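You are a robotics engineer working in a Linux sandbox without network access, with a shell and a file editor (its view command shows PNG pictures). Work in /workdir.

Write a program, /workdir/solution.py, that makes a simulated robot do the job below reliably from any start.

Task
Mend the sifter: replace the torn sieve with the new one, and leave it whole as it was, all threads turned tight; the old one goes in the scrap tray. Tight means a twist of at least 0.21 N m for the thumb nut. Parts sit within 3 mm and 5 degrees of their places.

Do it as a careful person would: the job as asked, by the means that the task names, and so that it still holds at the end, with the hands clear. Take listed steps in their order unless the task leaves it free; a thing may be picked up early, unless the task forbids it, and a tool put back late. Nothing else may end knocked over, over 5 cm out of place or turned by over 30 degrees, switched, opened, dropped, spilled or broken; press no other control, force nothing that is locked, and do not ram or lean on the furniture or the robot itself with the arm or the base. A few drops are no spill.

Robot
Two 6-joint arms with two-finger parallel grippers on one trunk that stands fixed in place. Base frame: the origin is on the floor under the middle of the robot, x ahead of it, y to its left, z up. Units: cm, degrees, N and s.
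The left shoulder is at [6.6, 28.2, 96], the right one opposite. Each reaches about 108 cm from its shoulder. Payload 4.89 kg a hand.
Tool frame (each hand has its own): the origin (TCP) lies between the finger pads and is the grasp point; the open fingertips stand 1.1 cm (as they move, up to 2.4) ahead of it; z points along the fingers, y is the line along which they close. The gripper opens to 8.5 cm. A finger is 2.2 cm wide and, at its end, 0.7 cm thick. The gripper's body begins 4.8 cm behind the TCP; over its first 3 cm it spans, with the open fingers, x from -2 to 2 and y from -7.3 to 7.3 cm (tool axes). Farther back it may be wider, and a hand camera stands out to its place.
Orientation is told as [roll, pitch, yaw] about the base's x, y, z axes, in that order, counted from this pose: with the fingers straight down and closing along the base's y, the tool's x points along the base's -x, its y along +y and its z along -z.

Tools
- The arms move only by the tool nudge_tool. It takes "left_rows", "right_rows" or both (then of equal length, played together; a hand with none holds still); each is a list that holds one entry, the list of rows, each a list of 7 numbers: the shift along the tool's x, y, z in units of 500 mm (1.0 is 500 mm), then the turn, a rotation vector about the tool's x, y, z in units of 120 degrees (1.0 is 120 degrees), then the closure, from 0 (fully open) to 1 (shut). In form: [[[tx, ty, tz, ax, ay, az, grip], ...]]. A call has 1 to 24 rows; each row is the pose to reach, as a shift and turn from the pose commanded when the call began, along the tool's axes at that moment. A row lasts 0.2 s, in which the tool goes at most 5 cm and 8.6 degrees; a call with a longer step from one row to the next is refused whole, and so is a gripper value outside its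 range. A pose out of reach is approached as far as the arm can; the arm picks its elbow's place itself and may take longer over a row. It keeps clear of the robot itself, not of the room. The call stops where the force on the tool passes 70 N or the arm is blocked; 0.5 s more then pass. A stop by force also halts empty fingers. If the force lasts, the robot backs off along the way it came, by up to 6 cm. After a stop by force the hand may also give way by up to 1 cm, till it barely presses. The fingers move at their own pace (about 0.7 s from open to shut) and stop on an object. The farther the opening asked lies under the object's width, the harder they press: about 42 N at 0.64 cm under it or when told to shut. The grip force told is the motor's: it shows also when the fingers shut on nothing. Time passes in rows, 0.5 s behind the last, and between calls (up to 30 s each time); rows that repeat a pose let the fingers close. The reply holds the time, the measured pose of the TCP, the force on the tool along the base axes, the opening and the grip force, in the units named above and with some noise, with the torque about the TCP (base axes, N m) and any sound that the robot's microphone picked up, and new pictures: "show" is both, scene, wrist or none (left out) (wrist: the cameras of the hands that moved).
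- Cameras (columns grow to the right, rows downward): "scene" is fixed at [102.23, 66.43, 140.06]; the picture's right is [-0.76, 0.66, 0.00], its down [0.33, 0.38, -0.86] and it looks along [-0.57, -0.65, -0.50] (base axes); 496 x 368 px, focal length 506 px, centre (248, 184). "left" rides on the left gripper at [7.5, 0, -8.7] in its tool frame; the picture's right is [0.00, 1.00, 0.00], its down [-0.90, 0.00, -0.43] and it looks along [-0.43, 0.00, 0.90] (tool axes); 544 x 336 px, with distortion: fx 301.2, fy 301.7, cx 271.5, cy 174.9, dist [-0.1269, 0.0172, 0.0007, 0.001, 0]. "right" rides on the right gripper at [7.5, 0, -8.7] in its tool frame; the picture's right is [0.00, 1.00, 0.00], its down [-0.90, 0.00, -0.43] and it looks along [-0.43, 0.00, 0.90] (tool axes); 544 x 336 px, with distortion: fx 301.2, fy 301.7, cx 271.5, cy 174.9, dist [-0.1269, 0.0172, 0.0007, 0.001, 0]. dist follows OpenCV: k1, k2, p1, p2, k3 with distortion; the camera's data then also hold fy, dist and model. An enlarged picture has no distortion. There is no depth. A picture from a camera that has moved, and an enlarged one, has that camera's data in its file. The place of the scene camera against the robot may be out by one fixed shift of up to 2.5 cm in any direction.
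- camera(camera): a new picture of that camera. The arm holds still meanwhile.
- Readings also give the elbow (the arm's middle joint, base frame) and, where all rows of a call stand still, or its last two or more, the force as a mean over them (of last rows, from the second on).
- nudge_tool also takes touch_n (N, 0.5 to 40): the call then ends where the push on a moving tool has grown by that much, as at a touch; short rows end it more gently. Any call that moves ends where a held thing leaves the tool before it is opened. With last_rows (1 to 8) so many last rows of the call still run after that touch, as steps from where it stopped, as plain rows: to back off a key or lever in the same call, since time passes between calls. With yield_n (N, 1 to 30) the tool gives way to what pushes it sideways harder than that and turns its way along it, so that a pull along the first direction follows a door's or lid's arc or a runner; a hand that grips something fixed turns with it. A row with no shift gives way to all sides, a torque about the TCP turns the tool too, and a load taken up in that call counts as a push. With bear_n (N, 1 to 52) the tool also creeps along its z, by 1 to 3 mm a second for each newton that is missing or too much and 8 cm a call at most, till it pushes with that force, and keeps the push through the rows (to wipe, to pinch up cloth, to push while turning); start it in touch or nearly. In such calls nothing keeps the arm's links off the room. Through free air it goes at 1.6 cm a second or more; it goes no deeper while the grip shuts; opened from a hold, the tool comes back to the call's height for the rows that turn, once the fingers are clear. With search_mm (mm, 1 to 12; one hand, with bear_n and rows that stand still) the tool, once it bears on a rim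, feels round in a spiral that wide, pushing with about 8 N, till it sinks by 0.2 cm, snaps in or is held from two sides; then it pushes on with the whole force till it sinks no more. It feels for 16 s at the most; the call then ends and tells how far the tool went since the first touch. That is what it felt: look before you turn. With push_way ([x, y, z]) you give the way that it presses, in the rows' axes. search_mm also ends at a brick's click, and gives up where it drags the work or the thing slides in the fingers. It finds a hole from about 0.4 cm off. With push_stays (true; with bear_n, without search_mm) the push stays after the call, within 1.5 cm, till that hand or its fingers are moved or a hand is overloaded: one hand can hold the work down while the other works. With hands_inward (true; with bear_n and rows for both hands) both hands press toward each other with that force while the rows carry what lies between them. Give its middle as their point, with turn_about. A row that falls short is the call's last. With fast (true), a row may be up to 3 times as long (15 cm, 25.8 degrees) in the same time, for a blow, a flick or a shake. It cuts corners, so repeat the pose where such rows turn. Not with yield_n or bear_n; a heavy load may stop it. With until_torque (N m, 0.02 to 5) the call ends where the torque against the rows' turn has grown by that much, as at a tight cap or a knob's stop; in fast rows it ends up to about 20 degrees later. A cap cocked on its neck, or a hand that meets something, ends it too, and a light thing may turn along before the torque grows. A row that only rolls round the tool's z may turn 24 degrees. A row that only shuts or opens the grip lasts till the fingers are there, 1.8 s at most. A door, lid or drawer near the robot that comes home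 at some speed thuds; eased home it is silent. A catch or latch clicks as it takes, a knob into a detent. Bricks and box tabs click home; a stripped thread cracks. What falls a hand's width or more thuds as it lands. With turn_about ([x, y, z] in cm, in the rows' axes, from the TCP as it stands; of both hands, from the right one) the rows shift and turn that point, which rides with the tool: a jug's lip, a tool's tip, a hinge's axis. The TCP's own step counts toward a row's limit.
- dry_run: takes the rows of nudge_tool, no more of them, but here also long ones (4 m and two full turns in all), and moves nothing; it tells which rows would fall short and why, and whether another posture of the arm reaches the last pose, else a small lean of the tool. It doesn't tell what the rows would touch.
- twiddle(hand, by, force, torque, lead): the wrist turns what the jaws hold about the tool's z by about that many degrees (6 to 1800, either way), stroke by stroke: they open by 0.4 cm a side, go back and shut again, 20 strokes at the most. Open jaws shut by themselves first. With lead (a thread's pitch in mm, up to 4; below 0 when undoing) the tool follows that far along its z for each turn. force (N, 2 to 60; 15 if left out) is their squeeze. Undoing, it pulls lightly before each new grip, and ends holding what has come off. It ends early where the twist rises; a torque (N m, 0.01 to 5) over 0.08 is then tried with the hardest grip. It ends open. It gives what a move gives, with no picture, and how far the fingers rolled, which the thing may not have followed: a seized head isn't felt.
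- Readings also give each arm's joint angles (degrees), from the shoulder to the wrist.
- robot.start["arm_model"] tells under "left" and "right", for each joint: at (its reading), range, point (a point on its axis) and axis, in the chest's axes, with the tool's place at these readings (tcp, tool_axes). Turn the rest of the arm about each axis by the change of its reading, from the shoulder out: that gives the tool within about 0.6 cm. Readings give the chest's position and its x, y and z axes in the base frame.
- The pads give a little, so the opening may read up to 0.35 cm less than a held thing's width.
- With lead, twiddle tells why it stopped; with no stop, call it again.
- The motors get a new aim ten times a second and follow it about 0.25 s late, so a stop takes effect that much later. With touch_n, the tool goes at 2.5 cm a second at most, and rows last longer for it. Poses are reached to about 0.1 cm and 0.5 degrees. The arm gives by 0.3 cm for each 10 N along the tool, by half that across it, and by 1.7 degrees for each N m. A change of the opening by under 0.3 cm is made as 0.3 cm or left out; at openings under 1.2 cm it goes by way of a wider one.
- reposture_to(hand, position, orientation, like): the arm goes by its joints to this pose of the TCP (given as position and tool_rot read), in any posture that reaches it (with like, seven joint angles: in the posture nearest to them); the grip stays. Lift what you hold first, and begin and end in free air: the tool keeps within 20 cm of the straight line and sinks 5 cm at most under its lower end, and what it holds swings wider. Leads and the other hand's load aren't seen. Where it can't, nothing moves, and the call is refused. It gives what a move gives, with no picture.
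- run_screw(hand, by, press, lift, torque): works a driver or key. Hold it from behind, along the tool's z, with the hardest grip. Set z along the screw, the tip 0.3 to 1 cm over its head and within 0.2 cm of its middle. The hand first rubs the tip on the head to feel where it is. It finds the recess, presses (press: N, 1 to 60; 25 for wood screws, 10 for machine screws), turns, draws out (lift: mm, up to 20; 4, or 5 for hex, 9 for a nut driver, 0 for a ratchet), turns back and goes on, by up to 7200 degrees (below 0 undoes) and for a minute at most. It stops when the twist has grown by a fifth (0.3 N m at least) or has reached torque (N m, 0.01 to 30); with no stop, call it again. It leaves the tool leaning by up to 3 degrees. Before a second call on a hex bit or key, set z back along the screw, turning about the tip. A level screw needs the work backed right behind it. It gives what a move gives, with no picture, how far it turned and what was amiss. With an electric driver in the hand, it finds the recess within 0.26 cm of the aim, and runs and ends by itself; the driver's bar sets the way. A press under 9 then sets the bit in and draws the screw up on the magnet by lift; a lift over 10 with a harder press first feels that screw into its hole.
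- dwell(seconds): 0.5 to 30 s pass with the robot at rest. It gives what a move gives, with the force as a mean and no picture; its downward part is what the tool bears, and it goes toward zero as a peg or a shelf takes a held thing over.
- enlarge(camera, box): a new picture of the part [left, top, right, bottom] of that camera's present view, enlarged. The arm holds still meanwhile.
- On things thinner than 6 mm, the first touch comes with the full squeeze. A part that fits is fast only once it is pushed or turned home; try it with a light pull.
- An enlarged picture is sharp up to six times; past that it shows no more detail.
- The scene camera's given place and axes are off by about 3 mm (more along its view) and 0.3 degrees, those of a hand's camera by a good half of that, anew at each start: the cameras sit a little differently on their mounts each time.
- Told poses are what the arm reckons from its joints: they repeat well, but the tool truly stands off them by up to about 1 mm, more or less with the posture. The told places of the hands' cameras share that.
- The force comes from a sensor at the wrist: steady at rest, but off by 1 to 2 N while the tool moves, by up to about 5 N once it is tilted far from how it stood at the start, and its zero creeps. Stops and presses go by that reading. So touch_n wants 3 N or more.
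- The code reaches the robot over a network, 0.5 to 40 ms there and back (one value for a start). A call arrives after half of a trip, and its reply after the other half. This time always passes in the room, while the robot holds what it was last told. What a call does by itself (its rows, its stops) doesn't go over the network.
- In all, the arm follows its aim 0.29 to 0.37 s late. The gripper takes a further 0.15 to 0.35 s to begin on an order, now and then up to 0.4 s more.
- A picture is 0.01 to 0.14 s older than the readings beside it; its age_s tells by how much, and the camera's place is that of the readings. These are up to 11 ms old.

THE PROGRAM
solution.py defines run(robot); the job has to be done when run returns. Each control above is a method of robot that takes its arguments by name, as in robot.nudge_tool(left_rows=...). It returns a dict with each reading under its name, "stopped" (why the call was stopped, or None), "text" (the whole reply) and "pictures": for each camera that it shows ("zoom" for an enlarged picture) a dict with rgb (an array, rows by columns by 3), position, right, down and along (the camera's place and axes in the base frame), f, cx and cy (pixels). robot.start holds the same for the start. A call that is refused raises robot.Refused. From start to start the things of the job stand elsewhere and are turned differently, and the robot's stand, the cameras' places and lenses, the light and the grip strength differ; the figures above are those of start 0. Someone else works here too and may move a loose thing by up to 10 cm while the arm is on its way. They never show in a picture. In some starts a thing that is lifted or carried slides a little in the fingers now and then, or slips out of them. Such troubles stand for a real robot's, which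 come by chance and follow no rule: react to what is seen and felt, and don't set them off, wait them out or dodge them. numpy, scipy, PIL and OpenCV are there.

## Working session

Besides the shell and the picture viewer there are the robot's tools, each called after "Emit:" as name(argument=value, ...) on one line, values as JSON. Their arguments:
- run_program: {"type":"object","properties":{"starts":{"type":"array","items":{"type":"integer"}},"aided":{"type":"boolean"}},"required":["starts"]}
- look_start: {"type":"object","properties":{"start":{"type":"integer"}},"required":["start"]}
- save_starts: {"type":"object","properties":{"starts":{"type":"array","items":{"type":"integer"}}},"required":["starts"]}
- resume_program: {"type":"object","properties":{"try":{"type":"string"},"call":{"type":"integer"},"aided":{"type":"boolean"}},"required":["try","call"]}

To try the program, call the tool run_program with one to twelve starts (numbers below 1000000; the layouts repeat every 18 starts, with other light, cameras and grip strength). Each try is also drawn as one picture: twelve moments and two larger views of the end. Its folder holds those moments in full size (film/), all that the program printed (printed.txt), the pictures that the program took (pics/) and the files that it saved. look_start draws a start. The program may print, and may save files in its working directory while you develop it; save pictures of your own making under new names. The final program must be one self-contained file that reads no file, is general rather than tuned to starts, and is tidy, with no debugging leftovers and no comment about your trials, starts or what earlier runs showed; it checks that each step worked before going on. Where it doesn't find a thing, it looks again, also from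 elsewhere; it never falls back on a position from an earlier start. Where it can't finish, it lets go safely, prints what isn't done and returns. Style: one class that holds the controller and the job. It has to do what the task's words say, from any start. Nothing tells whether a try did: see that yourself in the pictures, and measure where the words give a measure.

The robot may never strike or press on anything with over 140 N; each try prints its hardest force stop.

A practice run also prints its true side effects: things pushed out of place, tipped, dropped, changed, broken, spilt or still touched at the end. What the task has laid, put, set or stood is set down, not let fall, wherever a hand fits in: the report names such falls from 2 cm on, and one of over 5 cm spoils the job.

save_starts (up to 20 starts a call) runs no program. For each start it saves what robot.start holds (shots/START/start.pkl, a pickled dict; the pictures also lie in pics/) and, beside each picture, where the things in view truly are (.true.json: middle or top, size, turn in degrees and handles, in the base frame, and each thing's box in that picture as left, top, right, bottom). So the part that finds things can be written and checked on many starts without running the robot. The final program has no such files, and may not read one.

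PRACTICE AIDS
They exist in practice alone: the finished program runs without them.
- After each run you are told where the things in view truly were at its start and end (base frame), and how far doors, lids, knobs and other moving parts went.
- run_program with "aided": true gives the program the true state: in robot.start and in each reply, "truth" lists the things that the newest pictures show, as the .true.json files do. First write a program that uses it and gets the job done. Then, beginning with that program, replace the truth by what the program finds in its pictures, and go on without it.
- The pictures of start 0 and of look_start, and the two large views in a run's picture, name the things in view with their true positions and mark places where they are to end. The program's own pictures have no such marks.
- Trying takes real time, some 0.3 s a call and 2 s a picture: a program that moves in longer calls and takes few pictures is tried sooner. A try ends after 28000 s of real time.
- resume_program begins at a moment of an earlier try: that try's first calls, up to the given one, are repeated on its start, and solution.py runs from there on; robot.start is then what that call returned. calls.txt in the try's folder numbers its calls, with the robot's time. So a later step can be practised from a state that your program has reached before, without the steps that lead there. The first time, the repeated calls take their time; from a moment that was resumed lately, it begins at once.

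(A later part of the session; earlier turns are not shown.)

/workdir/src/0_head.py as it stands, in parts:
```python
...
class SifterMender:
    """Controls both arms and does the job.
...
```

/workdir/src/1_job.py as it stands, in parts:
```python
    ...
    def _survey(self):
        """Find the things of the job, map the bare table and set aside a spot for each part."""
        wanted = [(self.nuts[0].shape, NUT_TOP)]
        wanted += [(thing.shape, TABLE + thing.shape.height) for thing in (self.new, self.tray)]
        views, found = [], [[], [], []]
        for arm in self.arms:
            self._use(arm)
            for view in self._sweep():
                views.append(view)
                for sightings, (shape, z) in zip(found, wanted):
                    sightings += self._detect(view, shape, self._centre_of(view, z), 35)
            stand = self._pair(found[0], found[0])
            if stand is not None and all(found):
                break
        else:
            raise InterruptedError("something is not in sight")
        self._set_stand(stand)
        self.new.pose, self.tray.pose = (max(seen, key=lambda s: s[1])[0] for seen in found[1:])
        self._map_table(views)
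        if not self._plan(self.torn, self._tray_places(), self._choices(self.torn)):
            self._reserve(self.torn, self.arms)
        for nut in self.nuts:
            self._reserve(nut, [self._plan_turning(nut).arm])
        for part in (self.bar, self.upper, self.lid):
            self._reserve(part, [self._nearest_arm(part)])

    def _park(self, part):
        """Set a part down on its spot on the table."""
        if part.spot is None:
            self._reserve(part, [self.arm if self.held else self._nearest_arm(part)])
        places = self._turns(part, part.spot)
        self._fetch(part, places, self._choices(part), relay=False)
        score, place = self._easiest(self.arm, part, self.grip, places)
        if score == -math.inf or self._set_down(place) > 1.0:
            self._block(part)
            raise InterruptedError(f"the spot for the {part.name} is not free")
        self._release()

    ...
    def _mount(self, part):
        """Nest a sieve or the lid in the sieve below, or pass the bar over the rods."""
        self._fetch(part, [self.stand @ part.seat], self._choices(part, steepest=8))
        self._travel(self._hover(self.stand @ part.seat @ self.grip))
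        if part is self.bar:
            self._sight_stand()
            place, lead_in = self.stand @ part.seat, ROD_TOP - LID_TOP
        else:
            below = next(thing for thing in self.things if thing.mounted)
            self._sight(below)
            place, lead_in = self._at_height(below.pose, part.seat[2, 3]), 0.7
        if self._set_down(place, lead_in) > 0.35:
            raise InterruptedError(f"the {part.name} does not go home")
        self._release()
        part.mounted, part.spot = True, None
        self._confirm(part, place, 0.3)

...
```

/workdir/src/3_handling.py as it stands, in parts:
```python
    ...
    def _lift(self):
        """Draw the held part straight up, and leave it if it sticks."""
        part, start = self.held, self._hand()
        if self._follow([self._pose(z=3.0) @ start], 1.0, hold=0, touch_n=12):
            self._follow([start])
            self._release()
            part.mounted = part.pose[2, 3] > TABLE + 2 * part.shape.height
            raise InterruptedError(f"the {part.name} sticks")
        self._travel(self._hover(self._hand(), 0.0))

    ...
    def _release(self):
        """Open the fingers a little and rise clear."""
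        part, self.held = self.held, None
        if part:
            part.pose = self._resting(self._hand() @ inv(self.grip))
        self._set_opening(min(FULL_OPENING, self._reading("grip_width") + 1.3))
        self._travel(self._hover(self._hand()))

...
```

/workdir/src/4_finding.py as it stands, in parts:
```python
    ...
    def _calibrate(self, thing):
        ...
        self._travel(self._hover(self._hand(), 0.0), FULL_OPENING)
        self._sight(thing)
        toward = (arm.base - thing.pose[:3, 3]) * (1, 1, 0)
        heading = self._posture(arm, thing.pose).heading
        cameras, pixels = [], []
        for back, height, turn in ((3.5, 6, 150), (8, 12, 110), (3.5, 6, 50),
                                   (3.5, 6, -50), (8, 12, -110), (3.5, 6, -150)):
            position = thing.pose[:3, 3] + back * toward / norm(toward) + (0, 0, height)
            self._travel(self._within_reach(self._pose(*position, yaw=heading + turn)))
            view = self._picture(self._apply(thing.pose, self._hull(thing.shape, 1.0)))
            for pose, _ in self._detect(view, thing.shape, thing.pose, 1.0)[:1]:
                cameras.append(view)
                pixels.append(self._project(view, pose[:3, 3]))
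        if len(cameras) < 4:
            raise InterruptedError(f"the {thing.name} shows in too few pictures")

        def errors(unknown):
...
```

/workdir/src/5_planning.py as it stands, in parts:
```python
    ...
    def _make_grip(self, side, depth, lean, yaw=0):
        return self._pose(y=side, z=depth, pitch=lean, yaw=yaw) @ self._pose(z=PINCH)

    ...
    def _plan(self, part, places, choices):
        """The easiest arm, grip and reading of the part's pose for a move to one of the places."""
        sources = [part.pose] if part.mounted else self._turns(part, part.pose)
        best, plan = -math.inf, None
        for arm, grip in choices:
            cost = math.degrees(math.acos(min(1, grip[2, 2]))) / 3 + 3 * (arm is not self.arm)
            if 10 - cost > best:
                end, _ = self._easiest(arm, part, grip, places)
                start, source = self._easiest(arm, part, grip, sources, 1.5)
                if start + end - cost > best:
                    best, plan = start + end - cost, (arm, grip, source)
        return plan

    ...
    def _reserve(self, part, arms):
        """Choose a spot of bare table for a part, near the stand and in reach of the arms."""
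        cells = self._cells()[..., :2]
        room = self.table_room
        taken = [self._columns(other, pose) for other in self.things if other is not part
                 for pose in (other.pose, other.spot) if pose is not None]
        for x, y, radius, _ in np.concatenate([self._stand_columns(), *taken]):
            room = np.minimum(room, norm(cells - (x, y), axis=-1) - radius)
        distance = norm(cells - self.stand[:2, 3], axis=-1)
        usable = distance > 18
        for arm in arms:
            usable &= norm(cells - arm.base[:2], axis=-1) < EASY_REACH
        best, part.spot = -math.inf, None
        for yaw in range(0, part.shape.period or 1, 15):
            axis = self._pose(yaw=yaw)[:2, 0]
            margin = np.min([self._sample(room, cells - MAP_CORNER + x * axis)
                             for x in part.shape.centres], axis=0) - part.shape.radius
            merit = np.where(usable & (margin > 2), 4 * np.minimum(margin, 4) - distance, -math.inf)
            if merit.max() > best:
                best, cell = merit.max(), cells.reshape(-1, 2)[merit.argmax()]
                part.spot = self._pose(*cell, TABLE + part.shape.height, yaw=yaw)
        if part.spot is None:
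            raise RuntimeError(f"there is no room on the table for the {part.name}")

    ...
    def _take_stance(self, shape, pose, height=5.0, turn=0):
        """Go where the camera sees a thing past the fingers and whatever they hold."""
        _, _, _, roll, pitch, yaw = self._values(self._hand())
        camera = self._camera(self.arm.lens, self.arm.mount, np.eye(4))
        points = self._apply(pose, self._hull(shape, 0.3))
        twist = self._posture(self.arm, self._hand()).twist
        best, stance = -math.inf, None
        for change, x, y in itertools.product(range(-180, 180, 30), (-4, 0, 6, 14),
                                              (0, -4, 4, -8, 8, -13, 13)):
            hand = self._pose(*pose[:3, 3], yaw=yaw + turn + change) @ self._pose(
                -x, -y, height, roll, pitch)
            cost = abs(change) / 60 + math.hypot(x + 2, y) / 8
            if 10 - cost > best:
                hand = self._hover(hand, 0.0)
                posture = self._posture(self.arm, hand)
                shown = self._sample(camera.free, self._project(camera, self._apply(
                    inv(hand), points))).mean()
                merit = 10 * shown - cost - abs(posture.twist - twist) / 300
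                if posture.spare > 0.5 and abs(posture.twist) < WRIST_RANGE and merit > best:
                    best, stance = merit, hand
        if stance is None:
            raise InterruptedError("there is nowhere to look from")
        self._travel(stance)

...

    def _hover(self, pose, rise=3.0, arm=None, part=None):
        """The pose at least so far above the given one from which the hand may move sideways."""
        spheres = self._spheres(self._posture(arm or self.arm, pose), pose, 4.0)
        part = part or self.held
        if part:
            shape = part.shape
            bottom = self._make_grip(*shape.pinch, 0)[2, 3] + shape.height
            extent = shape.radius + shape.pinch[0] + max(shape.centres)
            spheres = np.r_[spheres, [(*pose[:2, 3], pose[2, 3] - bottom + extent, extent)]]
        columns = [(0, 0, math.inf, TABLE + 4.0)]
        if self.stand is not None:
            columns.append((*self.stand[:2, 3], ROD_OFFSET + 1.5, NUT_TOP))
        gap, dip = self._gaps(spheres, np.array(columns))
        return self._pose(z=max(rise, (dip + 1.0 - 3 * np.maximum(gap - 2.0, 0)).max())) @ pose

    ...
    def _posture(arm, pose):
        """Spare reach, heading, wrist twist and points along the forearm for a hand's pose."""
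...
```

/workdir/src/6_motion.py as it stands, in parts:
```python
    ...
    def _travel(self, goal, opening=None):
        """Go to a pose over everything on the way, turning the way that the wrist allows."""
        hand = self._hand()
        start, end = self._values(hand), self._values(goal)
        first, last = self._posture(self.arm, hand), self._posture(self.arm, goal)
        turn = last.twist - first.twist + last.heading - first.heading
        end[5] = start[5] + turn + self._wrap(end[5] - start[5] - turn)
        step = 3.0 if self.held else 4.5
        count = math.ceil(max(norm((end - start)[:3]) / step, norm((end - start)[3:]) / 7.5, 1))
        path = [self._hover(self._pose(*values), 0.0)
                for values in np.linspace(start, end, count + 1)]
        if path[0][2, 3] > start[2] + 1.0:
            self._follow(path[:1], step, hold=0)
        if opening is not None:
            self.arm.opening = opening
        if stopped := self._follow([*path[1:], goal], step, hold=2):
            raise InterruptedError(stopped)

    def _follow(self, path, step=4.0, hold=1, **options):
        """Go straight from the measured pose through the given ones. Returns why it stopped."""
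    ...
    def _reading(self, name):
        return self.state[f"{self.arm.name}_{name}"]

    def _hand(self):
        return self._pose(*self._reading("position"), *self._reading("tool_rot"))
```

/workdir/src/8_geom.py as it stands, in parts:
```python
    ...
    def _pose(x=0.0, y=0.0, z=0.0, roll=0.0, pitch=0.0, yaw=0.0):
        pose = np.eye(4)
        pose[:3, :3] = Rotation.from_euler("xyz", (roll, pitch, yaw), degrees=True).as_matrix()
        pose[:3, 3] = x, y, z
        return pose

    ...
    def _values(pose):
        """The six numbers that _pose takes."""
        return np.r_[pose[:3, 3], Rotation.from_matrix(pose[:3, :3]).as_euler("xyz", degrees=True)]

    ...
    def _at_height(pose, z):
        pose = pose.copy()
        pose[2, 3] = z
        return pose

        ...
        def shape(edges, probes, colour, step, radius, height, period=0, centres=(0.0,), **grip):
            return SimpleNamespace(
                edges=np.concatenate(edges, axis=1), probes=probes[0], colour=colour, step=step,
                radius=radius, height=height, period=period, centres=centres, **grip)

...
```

View /workdir/pics/mock.png

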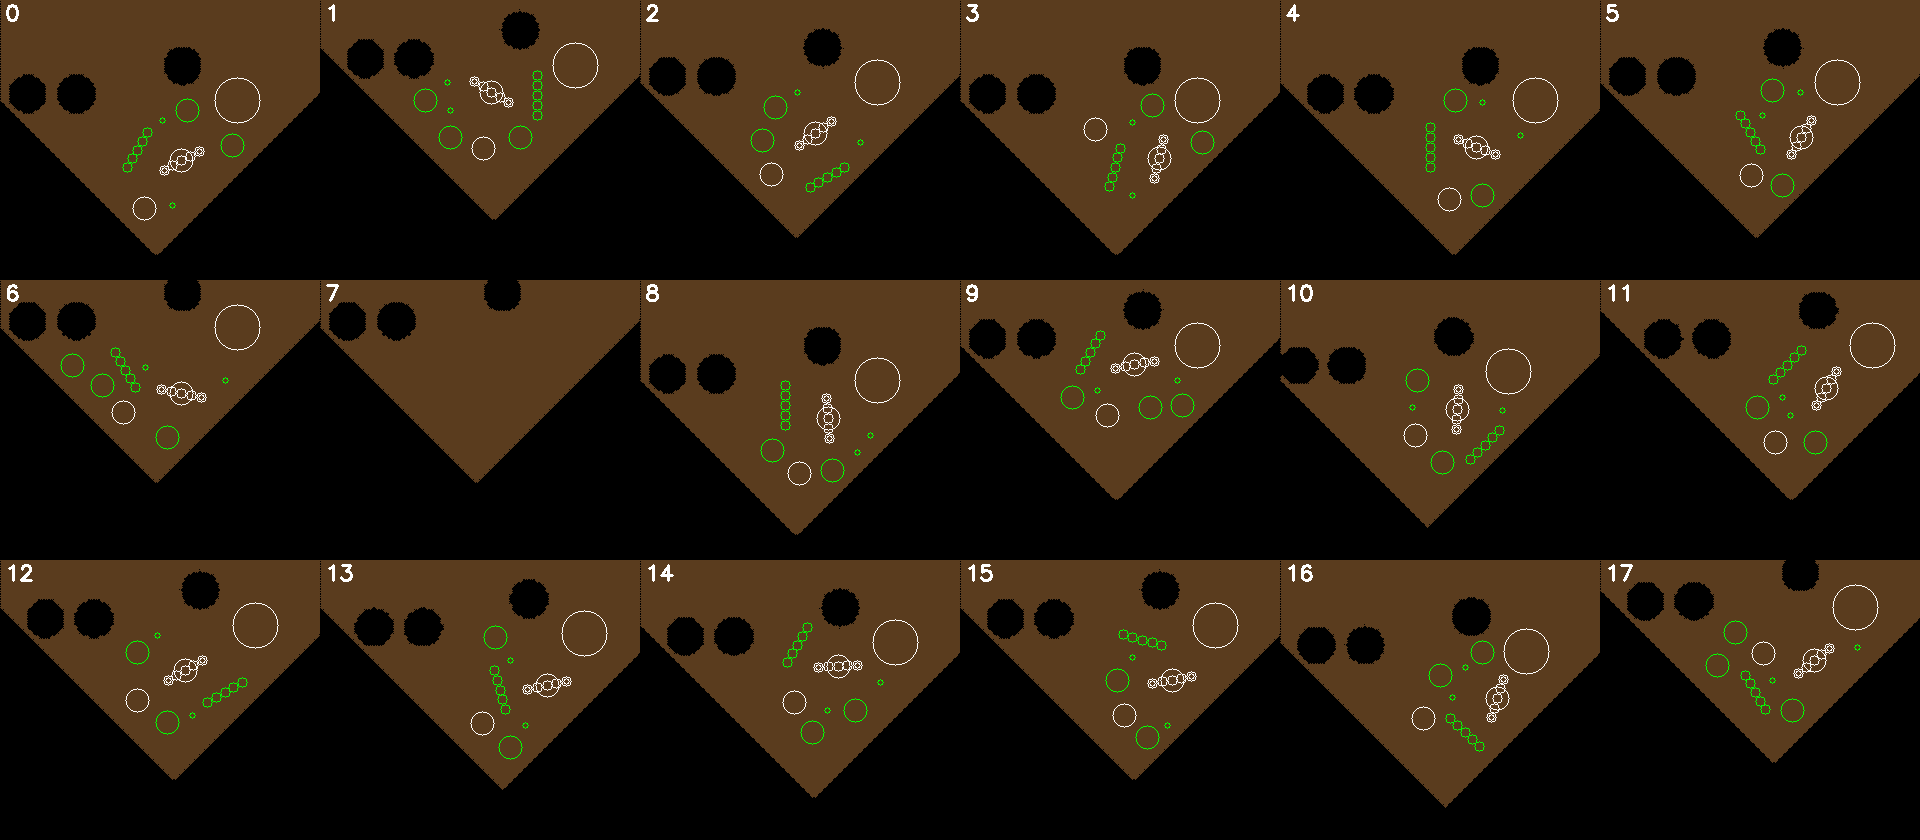

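```bash
cd /workdir && cat > dev/ed.py <<'E'
import glob
def rep(old,new,count=1):
    hits=[(p,open(p).read()) for p in sorted(glob.glob('/workdir/src/*.py'))]
    hits=[(p,s) for p,s in hits if old in s]
    n=sum(s.count(old) for p,s in hits)
    assert n and (count==0 or n==count),(n,old)
    for p,s in hits: open(p,'w').write(s.replace(old,new))
def method(name,new):
    """replace a whole method (with its decorator)"""
    import re
    for p in sorted(glob.glob('/workdir/src/*.py')):
        s=open(p).read()
        m=re.search(r'(    @staticmethod\n)?    def '+name+r'\(.*?(?=\n    @staticmethod\n|\n    def |\n\ndef |\Z)',s,re.S)
        if m:
            tail=s[m.end():]
            new=new.strip('\n')
            body=(new+'\n'+('\n' if not tail else '')) if new else ''
            open(p,'w').write(s[:m.start()]+body+(tail if new else tail[1:])); return
    raise KeyError(name)
E
python - <<'E'
import sys; sys.path.insert(0,'dev')
from ed import *
method('_choices','''
    def _choices(self, part):
        """The arms and grips that may be used on a part: upright, or leaning for more reach."""
        side, depth = part.shape.pinch
        leans = (0, 8, -8, 16, -16, 25, 35) if part is self.torn else (0, 8, -8)
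        return [(arm, self._make_grip(way * side, depth, lean, yaw)) for lean in leans
                for arm in self.arms for yaw in (0, 180) for way in ((1, -1) if side else (1,))]
''')
rep('self._choices(part, steepest=8)','self._choices(part)')
rep('''            cost = math.degrees(math.acos(min(1, grip[2, 2]))) / 3 + 3 * (arm is not self.arm)
            if 10 - cost > best:''','''            lean = math.degrees(math.acos(min(1, grip[2, 2])))
            cost = lean / 3 + 3 * (arm is not self.arm)
            if 10 - cost > best and not (part.mounted and lean > 10):''')
rep('''        distance = norm(cells - self.stand[:2, 3], axis=-1)
        usable = distance > 18
        for arm in arms:
            usable &= norm(cells - arm.base[:2], axis=-1) < EASY_REACH
''','''        distance = norm(cells - self.stand[:2, 3], axis=-1)
        cost = distance - 1.2 * np.minimum(self.table_room - part.shape.radius, 12)
        for arm in arms:
            cost += 10 * np.maximum(norm(cells - arm.base[:2], axis=-1) - EASY_REACH, 0)
''')
rep("merit = np.where(usable & (margin > 2), 4 * np.minimum(margin, 4) - distance, -math.inf)","merit = np.where((distance > 18) & (margin > 2), 4 * np.minimum(margin, 4) - cost,\n                             -math.inf)")
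rep('def _hover(self, pose, rise=3.0, arm=None, part=None):\n        """The pose at least so far above the given one from which the hand may move sideways."""','def _hover(self, pose, arm=None, part=None):\n        """The given pose, raised as far as the hand and its load need to move sideways."""')
rep('max(rise, (dip','max(0.0, (dip')
rep('self._hover(self._hand(), 0.0)','self._hover(self._hand())',0)
rep('self._hover(hand, 0.0)','self._hover(hand)')
method('_within_reach','''
    def _within_reach(self, pose, spare=1.0):
        """A safe pose at or above the given one, drawn toward the arm as far as need be."""
        toward = (self.arm.base - pose[:3, 3]) * (1, 1, 0)
        while self._posture(self.arm, self._hover(pose)).spare < spare:
            pose = self._pose(*0.3 * toward / norm(toward)) @ pose
        return self._hover(pose)
''')
rep('''path = [self._hover(self._pose(*values), 0.0)
''','''path = [self._within_reach(self._pose(*values), 0.15)
''')
rep('''        if self._follow([self._pose(z=3.0) @ start], 1.0, hold=0, touch_n=12):''','''        clear = self._at_height(start, min(start[2, 3] + 3.0, self._hover(start)[2, 3]))
        if self._follow([clear], 1.0, hold=0, touch_n=12):''')
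E
cat > dev/trace.py <<'E'


# ======== dev tracer ========
import pickle as _pk, time as _tm, traceback as _tb
_N = [0]; _D = [0]; _TR = {}
def _f(m, a):
    if isinstance(a, np.ndarray) and a.shape == (4, 4):
        v = m._values(a); return '<%.2f %.2f %.2f|%.1f %.1f %.1f>' % tuple(v)
    if isinstance(a, SimpleNamespace):
        if hasattr(a, 'name'): return a.name
        if hasattr(a, 'edges'): return [k for k, v in m.shapes.items() if v is a][0]
        if hasattr(a, 'low'): return '%s[%.0f,%.0f]' % (a.arm.name, a.low, a.high)
        return 'view%s' % getattr(a, 'n', '')
    if isinstance(a, (list, tuple)): return '(' + ','.join(_f(m, b) for b in a[:3]) + ')'
    if isinstance(a, (float, np.floating)): return '%.2f' % a
    return str(a)[:70]
def _wrapm(name, extra=None):
    old = getattr(SifterMender, name)
    def new(m, *a, **k):
        r = old(m, *a, **k)
        print('  %6.1f c%d %s(%s) -> %s %s' % (m.state['time'], m.robot.calls, name[1:], ' '.join(_f(m, b) for b in a), _f(m, r), extra(m) if extra else ''))
        return r
    setattr(SifterMender, name, new)
def _st(m):
    return '%s F%s T%s w%.2f/%.0f' % (_f(m, m._hand()), m._reading('contact_force'), m._reading('ft_torque')[2], m._reading('grip_width'), m._reading('grip_force'))
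for _n in ('_close_on', '_turn', '_lower', '_set_down', '_lift', '_is_caught', '_swing_back'): _wrapm(_n, _st)
_wrapm('_detect'); _wrapm('_set_stand'); _wrapm('_search')
_wrapm('_reserve', lambda m: [_f(m, t.spot) for t in m.things if t.spot is not None][-9:] if 0 else '')
_wrapm('_calibrate', lambda m: np.round(m._values(m.arm.correction), 3))
_og = SifterMender._gauge
def _gauge(m):
    g = m.grip; fits = []; of = m._fit
    m._fit = lambda *a, **k: (fits.append(of(*a, **k)), fits[-1])[1]
    _og(m); del m._fit
    print('  %6.1f GAUGE %s %s q%.2f/%.2f w%.2f' % (m.state['time'], m.held.name, _f(m, g @ inv(m.grip)), fits[0][1], max(f[1] for f in fits), m._reading('grip_width')))
SifterMender._gauge = _gauge
_op = SifterMender._picture
def _picture(m, points=None, hide_held=True):
    v = _op(m, points, hide_held); v.n = _N[0]; _N[0] += 1
    _pk.dump(dict(pic=m.robot.pic, pose=v.pose, free=v.free, hand=m._hand(), arm=m.arm.name, cal=m.arm.correction is not None, held=m.held and m.held.name, grip=m.grip, width=m._reading('grip_width'), truth=m.robot.truth), open('v%03d.pkl' % v.n, 'wb'))
    return v
SifterMender._picture = _picture
_od = SifterMender._detect
def _detect(m, view, shape, near, reach):
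    r = _od(m, view, shape, near, reach)
    _TR.setdefault('det', []).append((view.n, _f(m, shape), near, reach, r)); _pk.dump(_TR, open('trace.pkl', 'wb'))
    return r
SifterMender._detect = _detect
class _R:
    def __init__(s, r): s.r = r; s.start = r.start; s.Refused = r.Refused; s.calls = 0; s.truth = None
    def __getattr__(s, n):
        def call(**k):
            o = getattr(s.r, n)(**k); s.calls += 1
            if o.get('pictures'): s.pic = list(o['pictures'].values())[0]; s.truth = o.get('truth')
            odd = [l for l in o['text'].split('\n') if not l.startswith(('right_', 'left_', 'chest', 'time', 'left joints', 'right joints')) and 'as was asked' not in l and 'amount asked' not in l]
            if odd and n == 'nudge_tool': print('      c%d NOTE' % s.calls, [l[:200] for l in odd])
            return o
        return call
def run(robot):
    m = SifterMender(_R(robot))
    try: m.run()
    except Exception: print(_tb.format_exc())
    _TR.update(room=m.table_room); _pk.dump(_TR, open('trace.pkl', 'wb'))
E
cat > mk.sh <<'E'
#!/bin/sh
cd /workdir; cat src/*.py > solution.py; [ "$1" = dev ] && cat dev/trace.py >> solution.py; python -c "import ast;ast.parse(open('solution.py').read())"; wc -l solution.py
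E
chmod +x mk.sh; time python dev/mock.py 2>&1 | cut -c1-250 | tail -70; ./mk.sh dev
```

```text
0 sim 689 calls 350 pics 52 cpu 3 [8, 2, 3] first:l0 second:l0 clamp:l0 lid:l0 upper:l0 torn:l0 new:l0 upper:l0 lid:l0 clamp:l0 0 []
1 sim 759 calls 375 pics 61 cpu 4 [5, 5, 2] first:l0 second:l0 clamp:l0 lid:l0 upper:l0 torn:l0 torn:r0 new:l0 upper:l0 lid:l0 clamp:l0 0 []
2 sim 703 calls 350 pics 52 cpu 3 [6, 3, 3] first:l0 second:l0 clamp:l0 lid:l0 upper:l0 torn:l0 new:l0 upper:l0 lid:l0 clamp:l0 0 []
3 sim 692 calls 351 pics 52 cpu 3 [6, 4, 3] first:l0 second:l0 clamp:l0 lid:l0 upper:l0 torn:l0 new:l0 upper:l0 lid:l0 clamp:l0 0 []
4 sim 683 calls 349 pics 52 cpu 3 [7, 2, 3] first:l0 second:l0 clamp:l0 lid:l0 upper:l0 torn:l0 new:l0 upper:l0 lid:l0 clamp:l0 0 []
5 sim 740 calls 365 pics 59 cpu 4 [7, 3, 4] first:l0 second:l0 clamp:l0 lid:l0 upper:l0 torn:r0 new:r0 upper:l0 lid:l0 clamp:l0 0 []
6 sim 741 calls 375 pics 61 cpu 4 [10, 5, 1] first:l0 second:l0 clamp:l0 lid:l0 upper:l0 torn:l0 torn:r25 new:l0 upper:l0 lid:l0 clamp:l0 0 []
7 sim 742 calls 374 pics 61 cpu 4 [6, 5, 1] first:l0 second:l0 clamp:l0 lid:l0 upper:l0 torn:l8 torn:r25 new:l0 upper:l0 lid:l0 clamp:l0 0 []
8 sim 698 calls 349 pics 52 cpu 3 [9, 2, 4] first:l0 second:l0 clamp:l0 lid:l0 upper:l0 torn:l0 new:l0 upper:l0 lid:l0 clamp:l0 0 []
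   poorly seen ['tray'] 0.53
9 sim 742 calls 375 pics 61 cpu 4 [6, 6, 3] first:l0 second:l0 clamp:l0 lid:l0 upper:l0 torn:l0 torn:r0 new:l0 upper:l0 lid:l0 clamp:l0 0 []
10 sim 692 calls 348 pics 52 cpu 3 [9, 4, 4] first:l0 second:l0 clamp:l0 lid:l0 upper:l0 torn:l0 new:l0 upper:l0 lid:l0 clamp:l0 0 []
11 sim 741 calls 371 pics 65 cpu 3 [9, 5, 3] first:l0 second:r0 clamp:l0 lid:l0 upper:l0 torn:r0 new:r0 upper:r0 lid:r0 clamp:l0 0 []
12 sim 731 calls 362 pics 59 cpu 3 [10, 5, 2] first:l0 second:l0 clamp:l0 lid:l0 upper:l0 torn:r0 new:l0 upper:l0 lid:l0 clamp:l0 0 []
13 sim 718 calls 361 pics 59 cpu 3 [6, 4, 1] first:l0 second:l0 clamp:l0 lid:l0 upper:l0 torn:r0 new:r0 upper:l0 lid:l0 clamp:l0 0 []
14 sim 724 calls 359 pics 59 cpu 3 [9, 5, 2] first:l0 second:l0 clamp:l0 lid:l0 upper:l0 torn:r0 new:r0 upper:r0 lid:l0 clamp:l0 0 []
   poorly seen ['tray'] 0.57
15 sim 721 calls 361 pics 59 cpu 3 [7, 5, 2] first:l0 second:l0 clamp:l0 lid:l0 upper:l0 torn:r0 new:r0 upper:r0 lid:l0 clamp:l0 0 []
16 sim 733 calls 362 pics 59 cpu 4 [7, 5, 3] first:l0 second:l0 clamp:l0 lid:l0 upper:l0 torn:r0 new:r0 upper:l0 lid:l0 clamp:l0 0 []
17 sim 964 calls 467 pics 61 cpu 5 [5, 6, 1] first:l0 second:r8 clamp:l0 lid:l0 upper:l0 torn:l0 torn:r16 new:l0 upper:l0 lid:l0 clamp:l0 0 []
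1192 solution.py
real	1m4.032s
user	1m1.305s
sys	0m0.264s
```

Emit:
run_program(starts=[100,103], aided=true)

```text
start 100: the program ran to its end; ended at 358 s after 175 calls; force stops 0; side effects: none; picture: runs/012_start100/film.png
truly, at the start (base frame, cm): sifter stand middle [68.3, 19.0, 86.0], turned -4.0 degrees; sieve pan middle [68.3, 19.0, 79.7], turned -4.0 degrees; blue sieve middle [68.3, 19.0, 82.9], turned -4.0 degrees; new sieve middle [58.0, 35.9, 77.9], turned -125.0 degrees; red sieve middle [68.3, 19.0, 89.3], turned -4.0 degrees; sieve lid middle [68.3, 19.0, 92.2], turned -4.0 degrees; clamp bar middle [68.3, 19.0, 94.4], turned -4.0 degrees; thumb nut middle [60.3, 19.6, 95.9], turned -4.0 degrees; thumb nut middle [76.3, 18.4, 95.9], turned -4.0 degrees; torn sieve middle [68.3, 19.0, 86.1], turned -4.0 degrees; scrap tray top [83.4, -1.4, 76.4], turned -45.0 degrees
truly, at the end (base frame, cm): sifter stand middle [68.3, 19.0, 86.0], turned -4.0 degrees; sieve pan middle [68.3, 19.0, 79.7], turned -4.0 degrees; blue sieve middle [68.3, 19.0, 82.9], turned -4.0 degrees; new sieve middle [58.0, 35.9, 77.9], turned -125.0 degrees; red sieve middle [68.3, 19.0, 89.3], turned -4.0 degrees; sieve lid middle [68.3, 19.0, 92.2], turned -4.0 degrees; clamp bar middle [48.0, 23.0, 76.7], turned -75.0 degrees; thumb nut middle [77.9, 36.0, 76.8], turned 85.0 degrees; thumb nut middle [83.9, 32.0, 76.8], turned 83.0 degrees; torn sieve middle [68.3, 19.0, 86.1], turned -4.0 degrees; scrap tray top [83.4, -1.4, 76.4], turned -45.0 degrees
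<69.32 18.97 95.10|0.0 0.0 -4.5>,0.56)) 
   297.9 c146 lower(<68.39 19.04 96.40|0.0 0.0 -4.6>) -> 0.01 <68.40 19.02 96.41|0.2 -0.2 -4.2> F[-0.4, -0.1, -0.3] T0.01 w4.63/0
   300.6 c147 close_on(clamp bar 2.15) -> None <68.40 19.02 96.40|0.2 -0.2 -4.2> F[-0.3, -0.2, -0.2] T0.0 w2.60/17
   303.9 c149 lift() -> None <68.39 19.07 100.37|0.2 -0.2 -4.2> F[0.0, 0.0, -1.2] T-0.01 w2.60/17
   307.2 GAUGE clamp bar <-0.10 0.03 -0.08|-0.0 1.1 -0.3> q0.98/0.98 w2.60
   321.0 c154 lower(<47.99 22.93 78.78|0.0 -1.1 -74.7> 0.80 1.20) -> -0.09 <48.00 22.91 78.69|0.2 -1.1 -74.4> F[-0.2, 0.0, -0.1] T0.0 w2.60/17
   321.0 c154 set_down(<48.00 23.00 77.40|0.0 0.0 -75.0>) -> -0.09 <48.00 22.91 78.69|0.2 -1.1 -74.4> F[-0.2, 0.0, -0.1] T0.0 w2.60/17
Done: take off the clamp bar
   329.1 c159 detect(view19 lid <68.56 18.79 93.70|0.0 0.0 -5.1> 1.50) -> () 
   330.6 c161 detect(view20 bare rod <60.60 19.50 96.00|0.0 0.0 -5.1> 1.00) -> ((<60.35 19.66 96.00|0.0 0.0 -5.1>,0.75)) 
   332.6 c163 detect(view21 bare rod <76.53 18.08 96.00|0.0 0.0 -5.1> 1.00) -> ((<76.25 18.47 96.00|0.0 0.0 -5.1>,0.78)) 
   332.6 c163 set_stand(<68.30 19.07 0.00|0.0 0.0 -4.3>) -> None 
   334.2 c165 detect(view22 lid <68.30 19.07 93.70|0.0 0.0 -4.3> 1.50) -> () 
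   335.7 c167 detect(view23 lid <68.30 19.07 79.00|0.0 0.0 -4.3> 16) -> () 
   340.5 c169 detect(view24 lid <68.30 19.07 79.00|0.0 0.0 -4.3> 16) -> () 
   349.0 c172 detect(view25 lid <68.30 19.07 79.00|0.0 0.0 -4.3> 16) -> () 
   353.9 c174 detect(view26 lid <55.95 40.22 79.00|0.0 0.0 0.0> 35) -> ((<59.10 35.55 79.00|0.0 0.0 0.0>,0.57)) 
   353.9 c174 search(lid) -> None 
Trying again to take off the lid: no grip suits the lid and its spot
   353.9 c174 reserve(lid (left)) -> None 
Trying again to take off the lid: no grip suits the lid and its spot
   353.9 c174 reserve(lid (left)) -> None 
Trying again to take off the lid: no grip suits the lid and its spot
   353.9 c174 reserve(lid (left)) -> None 
Trying again to take off the lid: no grip suits the lid and its spot
   353.9 c174 reserve(lid (left)) -> None 
Trying again to take off the lid: no grip suits the lid and its spot
   353.9 c174 reserve(lid (left)) -> None 
Trying again to take off the lid: no grip suits the lid and its spot
Giving up: could not take off the lid. Not done: take off the lid; take off the upper sieve; put the torn sieve in the tray; put on the new sieve; put on the upper sieve; put on the lid; put on the clamp bar; screw the first nut tight; screw the second nut tight

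start 103: the program ran to its end; ended at 433 s after 218 calls; force stops 0; side effects: none; picture: runs/012_start103/film.png
truly, at the start (base frame, cm): sifter stand middle [69.8, -0.8, 86.0], turned -80.0 degrees; sieve pan middle [69.8, -0.8, 79.7], turned -80.0 degrees; blue sieve middle [69.8, -0.8, 82.9], turned -80.0 degrees; new sieve middle [54.5, 25.2, 77.9], turned 78.0 degrees; red sieve middle [69.8, -0.8, 89.3], turned -80.0 degrees; sieve lid middle [69.8, -0.8, 92.2], turned -80.0 degrees; clamp bar middle [69.8, -0.8, 94.4], turned -80.0 degrees; thumb nut middle [68.3, 7.0, 95.9], turned -80.0 degrees; thumb nut middle [71.2, -8.7, 95.9], turned -80.0 degrees; torn sieve middle [69.8, -0.8, 86.1], turned -80.0 degrees; scrap tray top [90.5, -15.6, 76.4], turned -45.0 degrees
truly, at the end (base frame, cm): sifter stand middle [69.8, -1.2, 86.0], turned -79.0 degrees; sieve pan middle [69.8, -1.1, 79.7], turned -80.0 degrees; blue sieve middle [69.8, -1.1, 82.9], turned -80.0 degrees; new sieve middle [54.5, 25.2, 77.9], turned 78.0 degrees; red sieve middle [74.2, 35.8, 77.9], turned -40.0 degrees; sieve lid middle [90.0, 29.2, 77.5], turned -59.0 degrees; clamp bar middle [73.1, 25.0, 76.7], turned 165.0 degrees; thumb nut middle [54.0, 9.0, 76.8], turned -4.0 degrees; thumb nut middle [67.9, 18.1, 76.8], turned 7.0 degrees; torn sieve middle [69.8, -1.1, 86.1], turned -80.0 degrees; scrap tray top [90.5, -15.6, 76.4], turned -45.0 degrees
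4 80.61|-0.2 -0.6 -40.0> 0.80 1.20) -> -0.16 <77.24 39.47 80.45|-0.3 -0.5 -40.2> F[0.5, -0.5, 0.8] T0.05 w0.38/35
   375.0 c189 set_down(<74.00 36.00 79.90|0.0 0.0 -40.0>) -> -0.16 <77.24 39.47 80.45|-0.3 -0.5 -40.2> F[0.5, -0.5, 0.8] T0.05 w0.38/35
Done: take off the upper sieve
   388.1 c196 detect(view23 torn sieve <69.49 -1.08 88.10|0.0 0.0 -80.1> 1.50) -> () 
   389.8 c198 detect(view24 bare rod <68.12 6.80 96.00|0.0 0.0 -80.1> 1.00) -> ((<68.68 6.84 96.00|0.0 0.0 -80.1>,0.82)) 
   391.9 c200 detect(view25 bare rod <70.86 -8.96 96.00|0.0 0.0 -80.1> 1.00) -> ((<71.86 -8.87 96.00|0.0 0.0 -80.1>,0.93)) 
   391.9 c200 set_stand(<70.27 -1.01 0.00|0.0 0.0 -78.5>) -> None 
   393.7 c202 detect(view26 torn sieve <70.27 -1.01 88.10|0.0 0.0 -78.5> 1.50) -> () 
   395.2 c204 detect(view27 torn sieve <70.27 -1.01 79.90|0.0 0.0 -78.5> 16) -> ((<69.40 -1.98 79.90|0.0 0.0 -78.5>,0.56)) 
   395.2 c204 search(torn sieve) -> None 
   402.2 c207 detect(view28 torn sieve <69.40 -1.98 79.90|0.0 0.0 -78.5> 1.00) -> () 
   404.7 c209 detect(view29 torn sieve <69.40 -1.98 79.90|0.0 0.0 -78.5> 1.00) -> () 
   407.8 c211 detect(view30 torn sieve <69.40 -1.98 79.90|0.0 0.0 -78.5> 1.00) -> () 
   411.9 c213 detect(view31 torn sieve <69.40 -1.98 79.90|0.0 0.0 -78.5> 1.00) -> () 
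   414.9 c215 detect(view32 torn sieve <69.40 -1.98 79.90|0.0 0.0 -78.5> 1.00) -> () 
   417.4 c217 detect(view33 torn sieve <69.40 -1.98 79.90|0.0 0.0 -78.5> 1.00) -> () 
Trying again to put the torn sieve in the tray: the torn sieve shows in too few pictures
   417.4 c217 reserve(torn sieve (left,right)) -> None 
Trying again to put the torn sieve in the tray: no grip suits the torn sieve and its spot
   417.4 c217 reserve(torn sieve (left,right)) -> None 
Trying again to put the torn sieve in the tray: no grip suits the torn sieve and its spot
   417.4 c217 reserve(torn sieve (left,right)) -> None 
Trying again to put the torn sieve in the tray: no grip suits the torn sieve and its spot
   417.4 c217 reserve(torn sieve (left,right)) -> None 
Trying again to put the torn sieve in the tray: no grip suits the torn sieve and its spot
   417.4 c217 reserve(torn sieve (left,right)) -> None 
Trying again to put the torn sieve in the tray: no grip suits the torn sieve and its spot
Giving up: could not put the torn sieve in the tray. Not done: put the torn sieve in the tray; put on the new sieve; put on the upper sieve; put on the lid; put on the clamp bar; screw the first nut tight; screw the second nut tight
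```

```bash
ls /workdir/runs
```

```text
002_start0
003_start0
004_start0
005_start0
006_start0
007_start0
008_start0
009_start0
010_start0
011_start0
012_start100
012_start103
```

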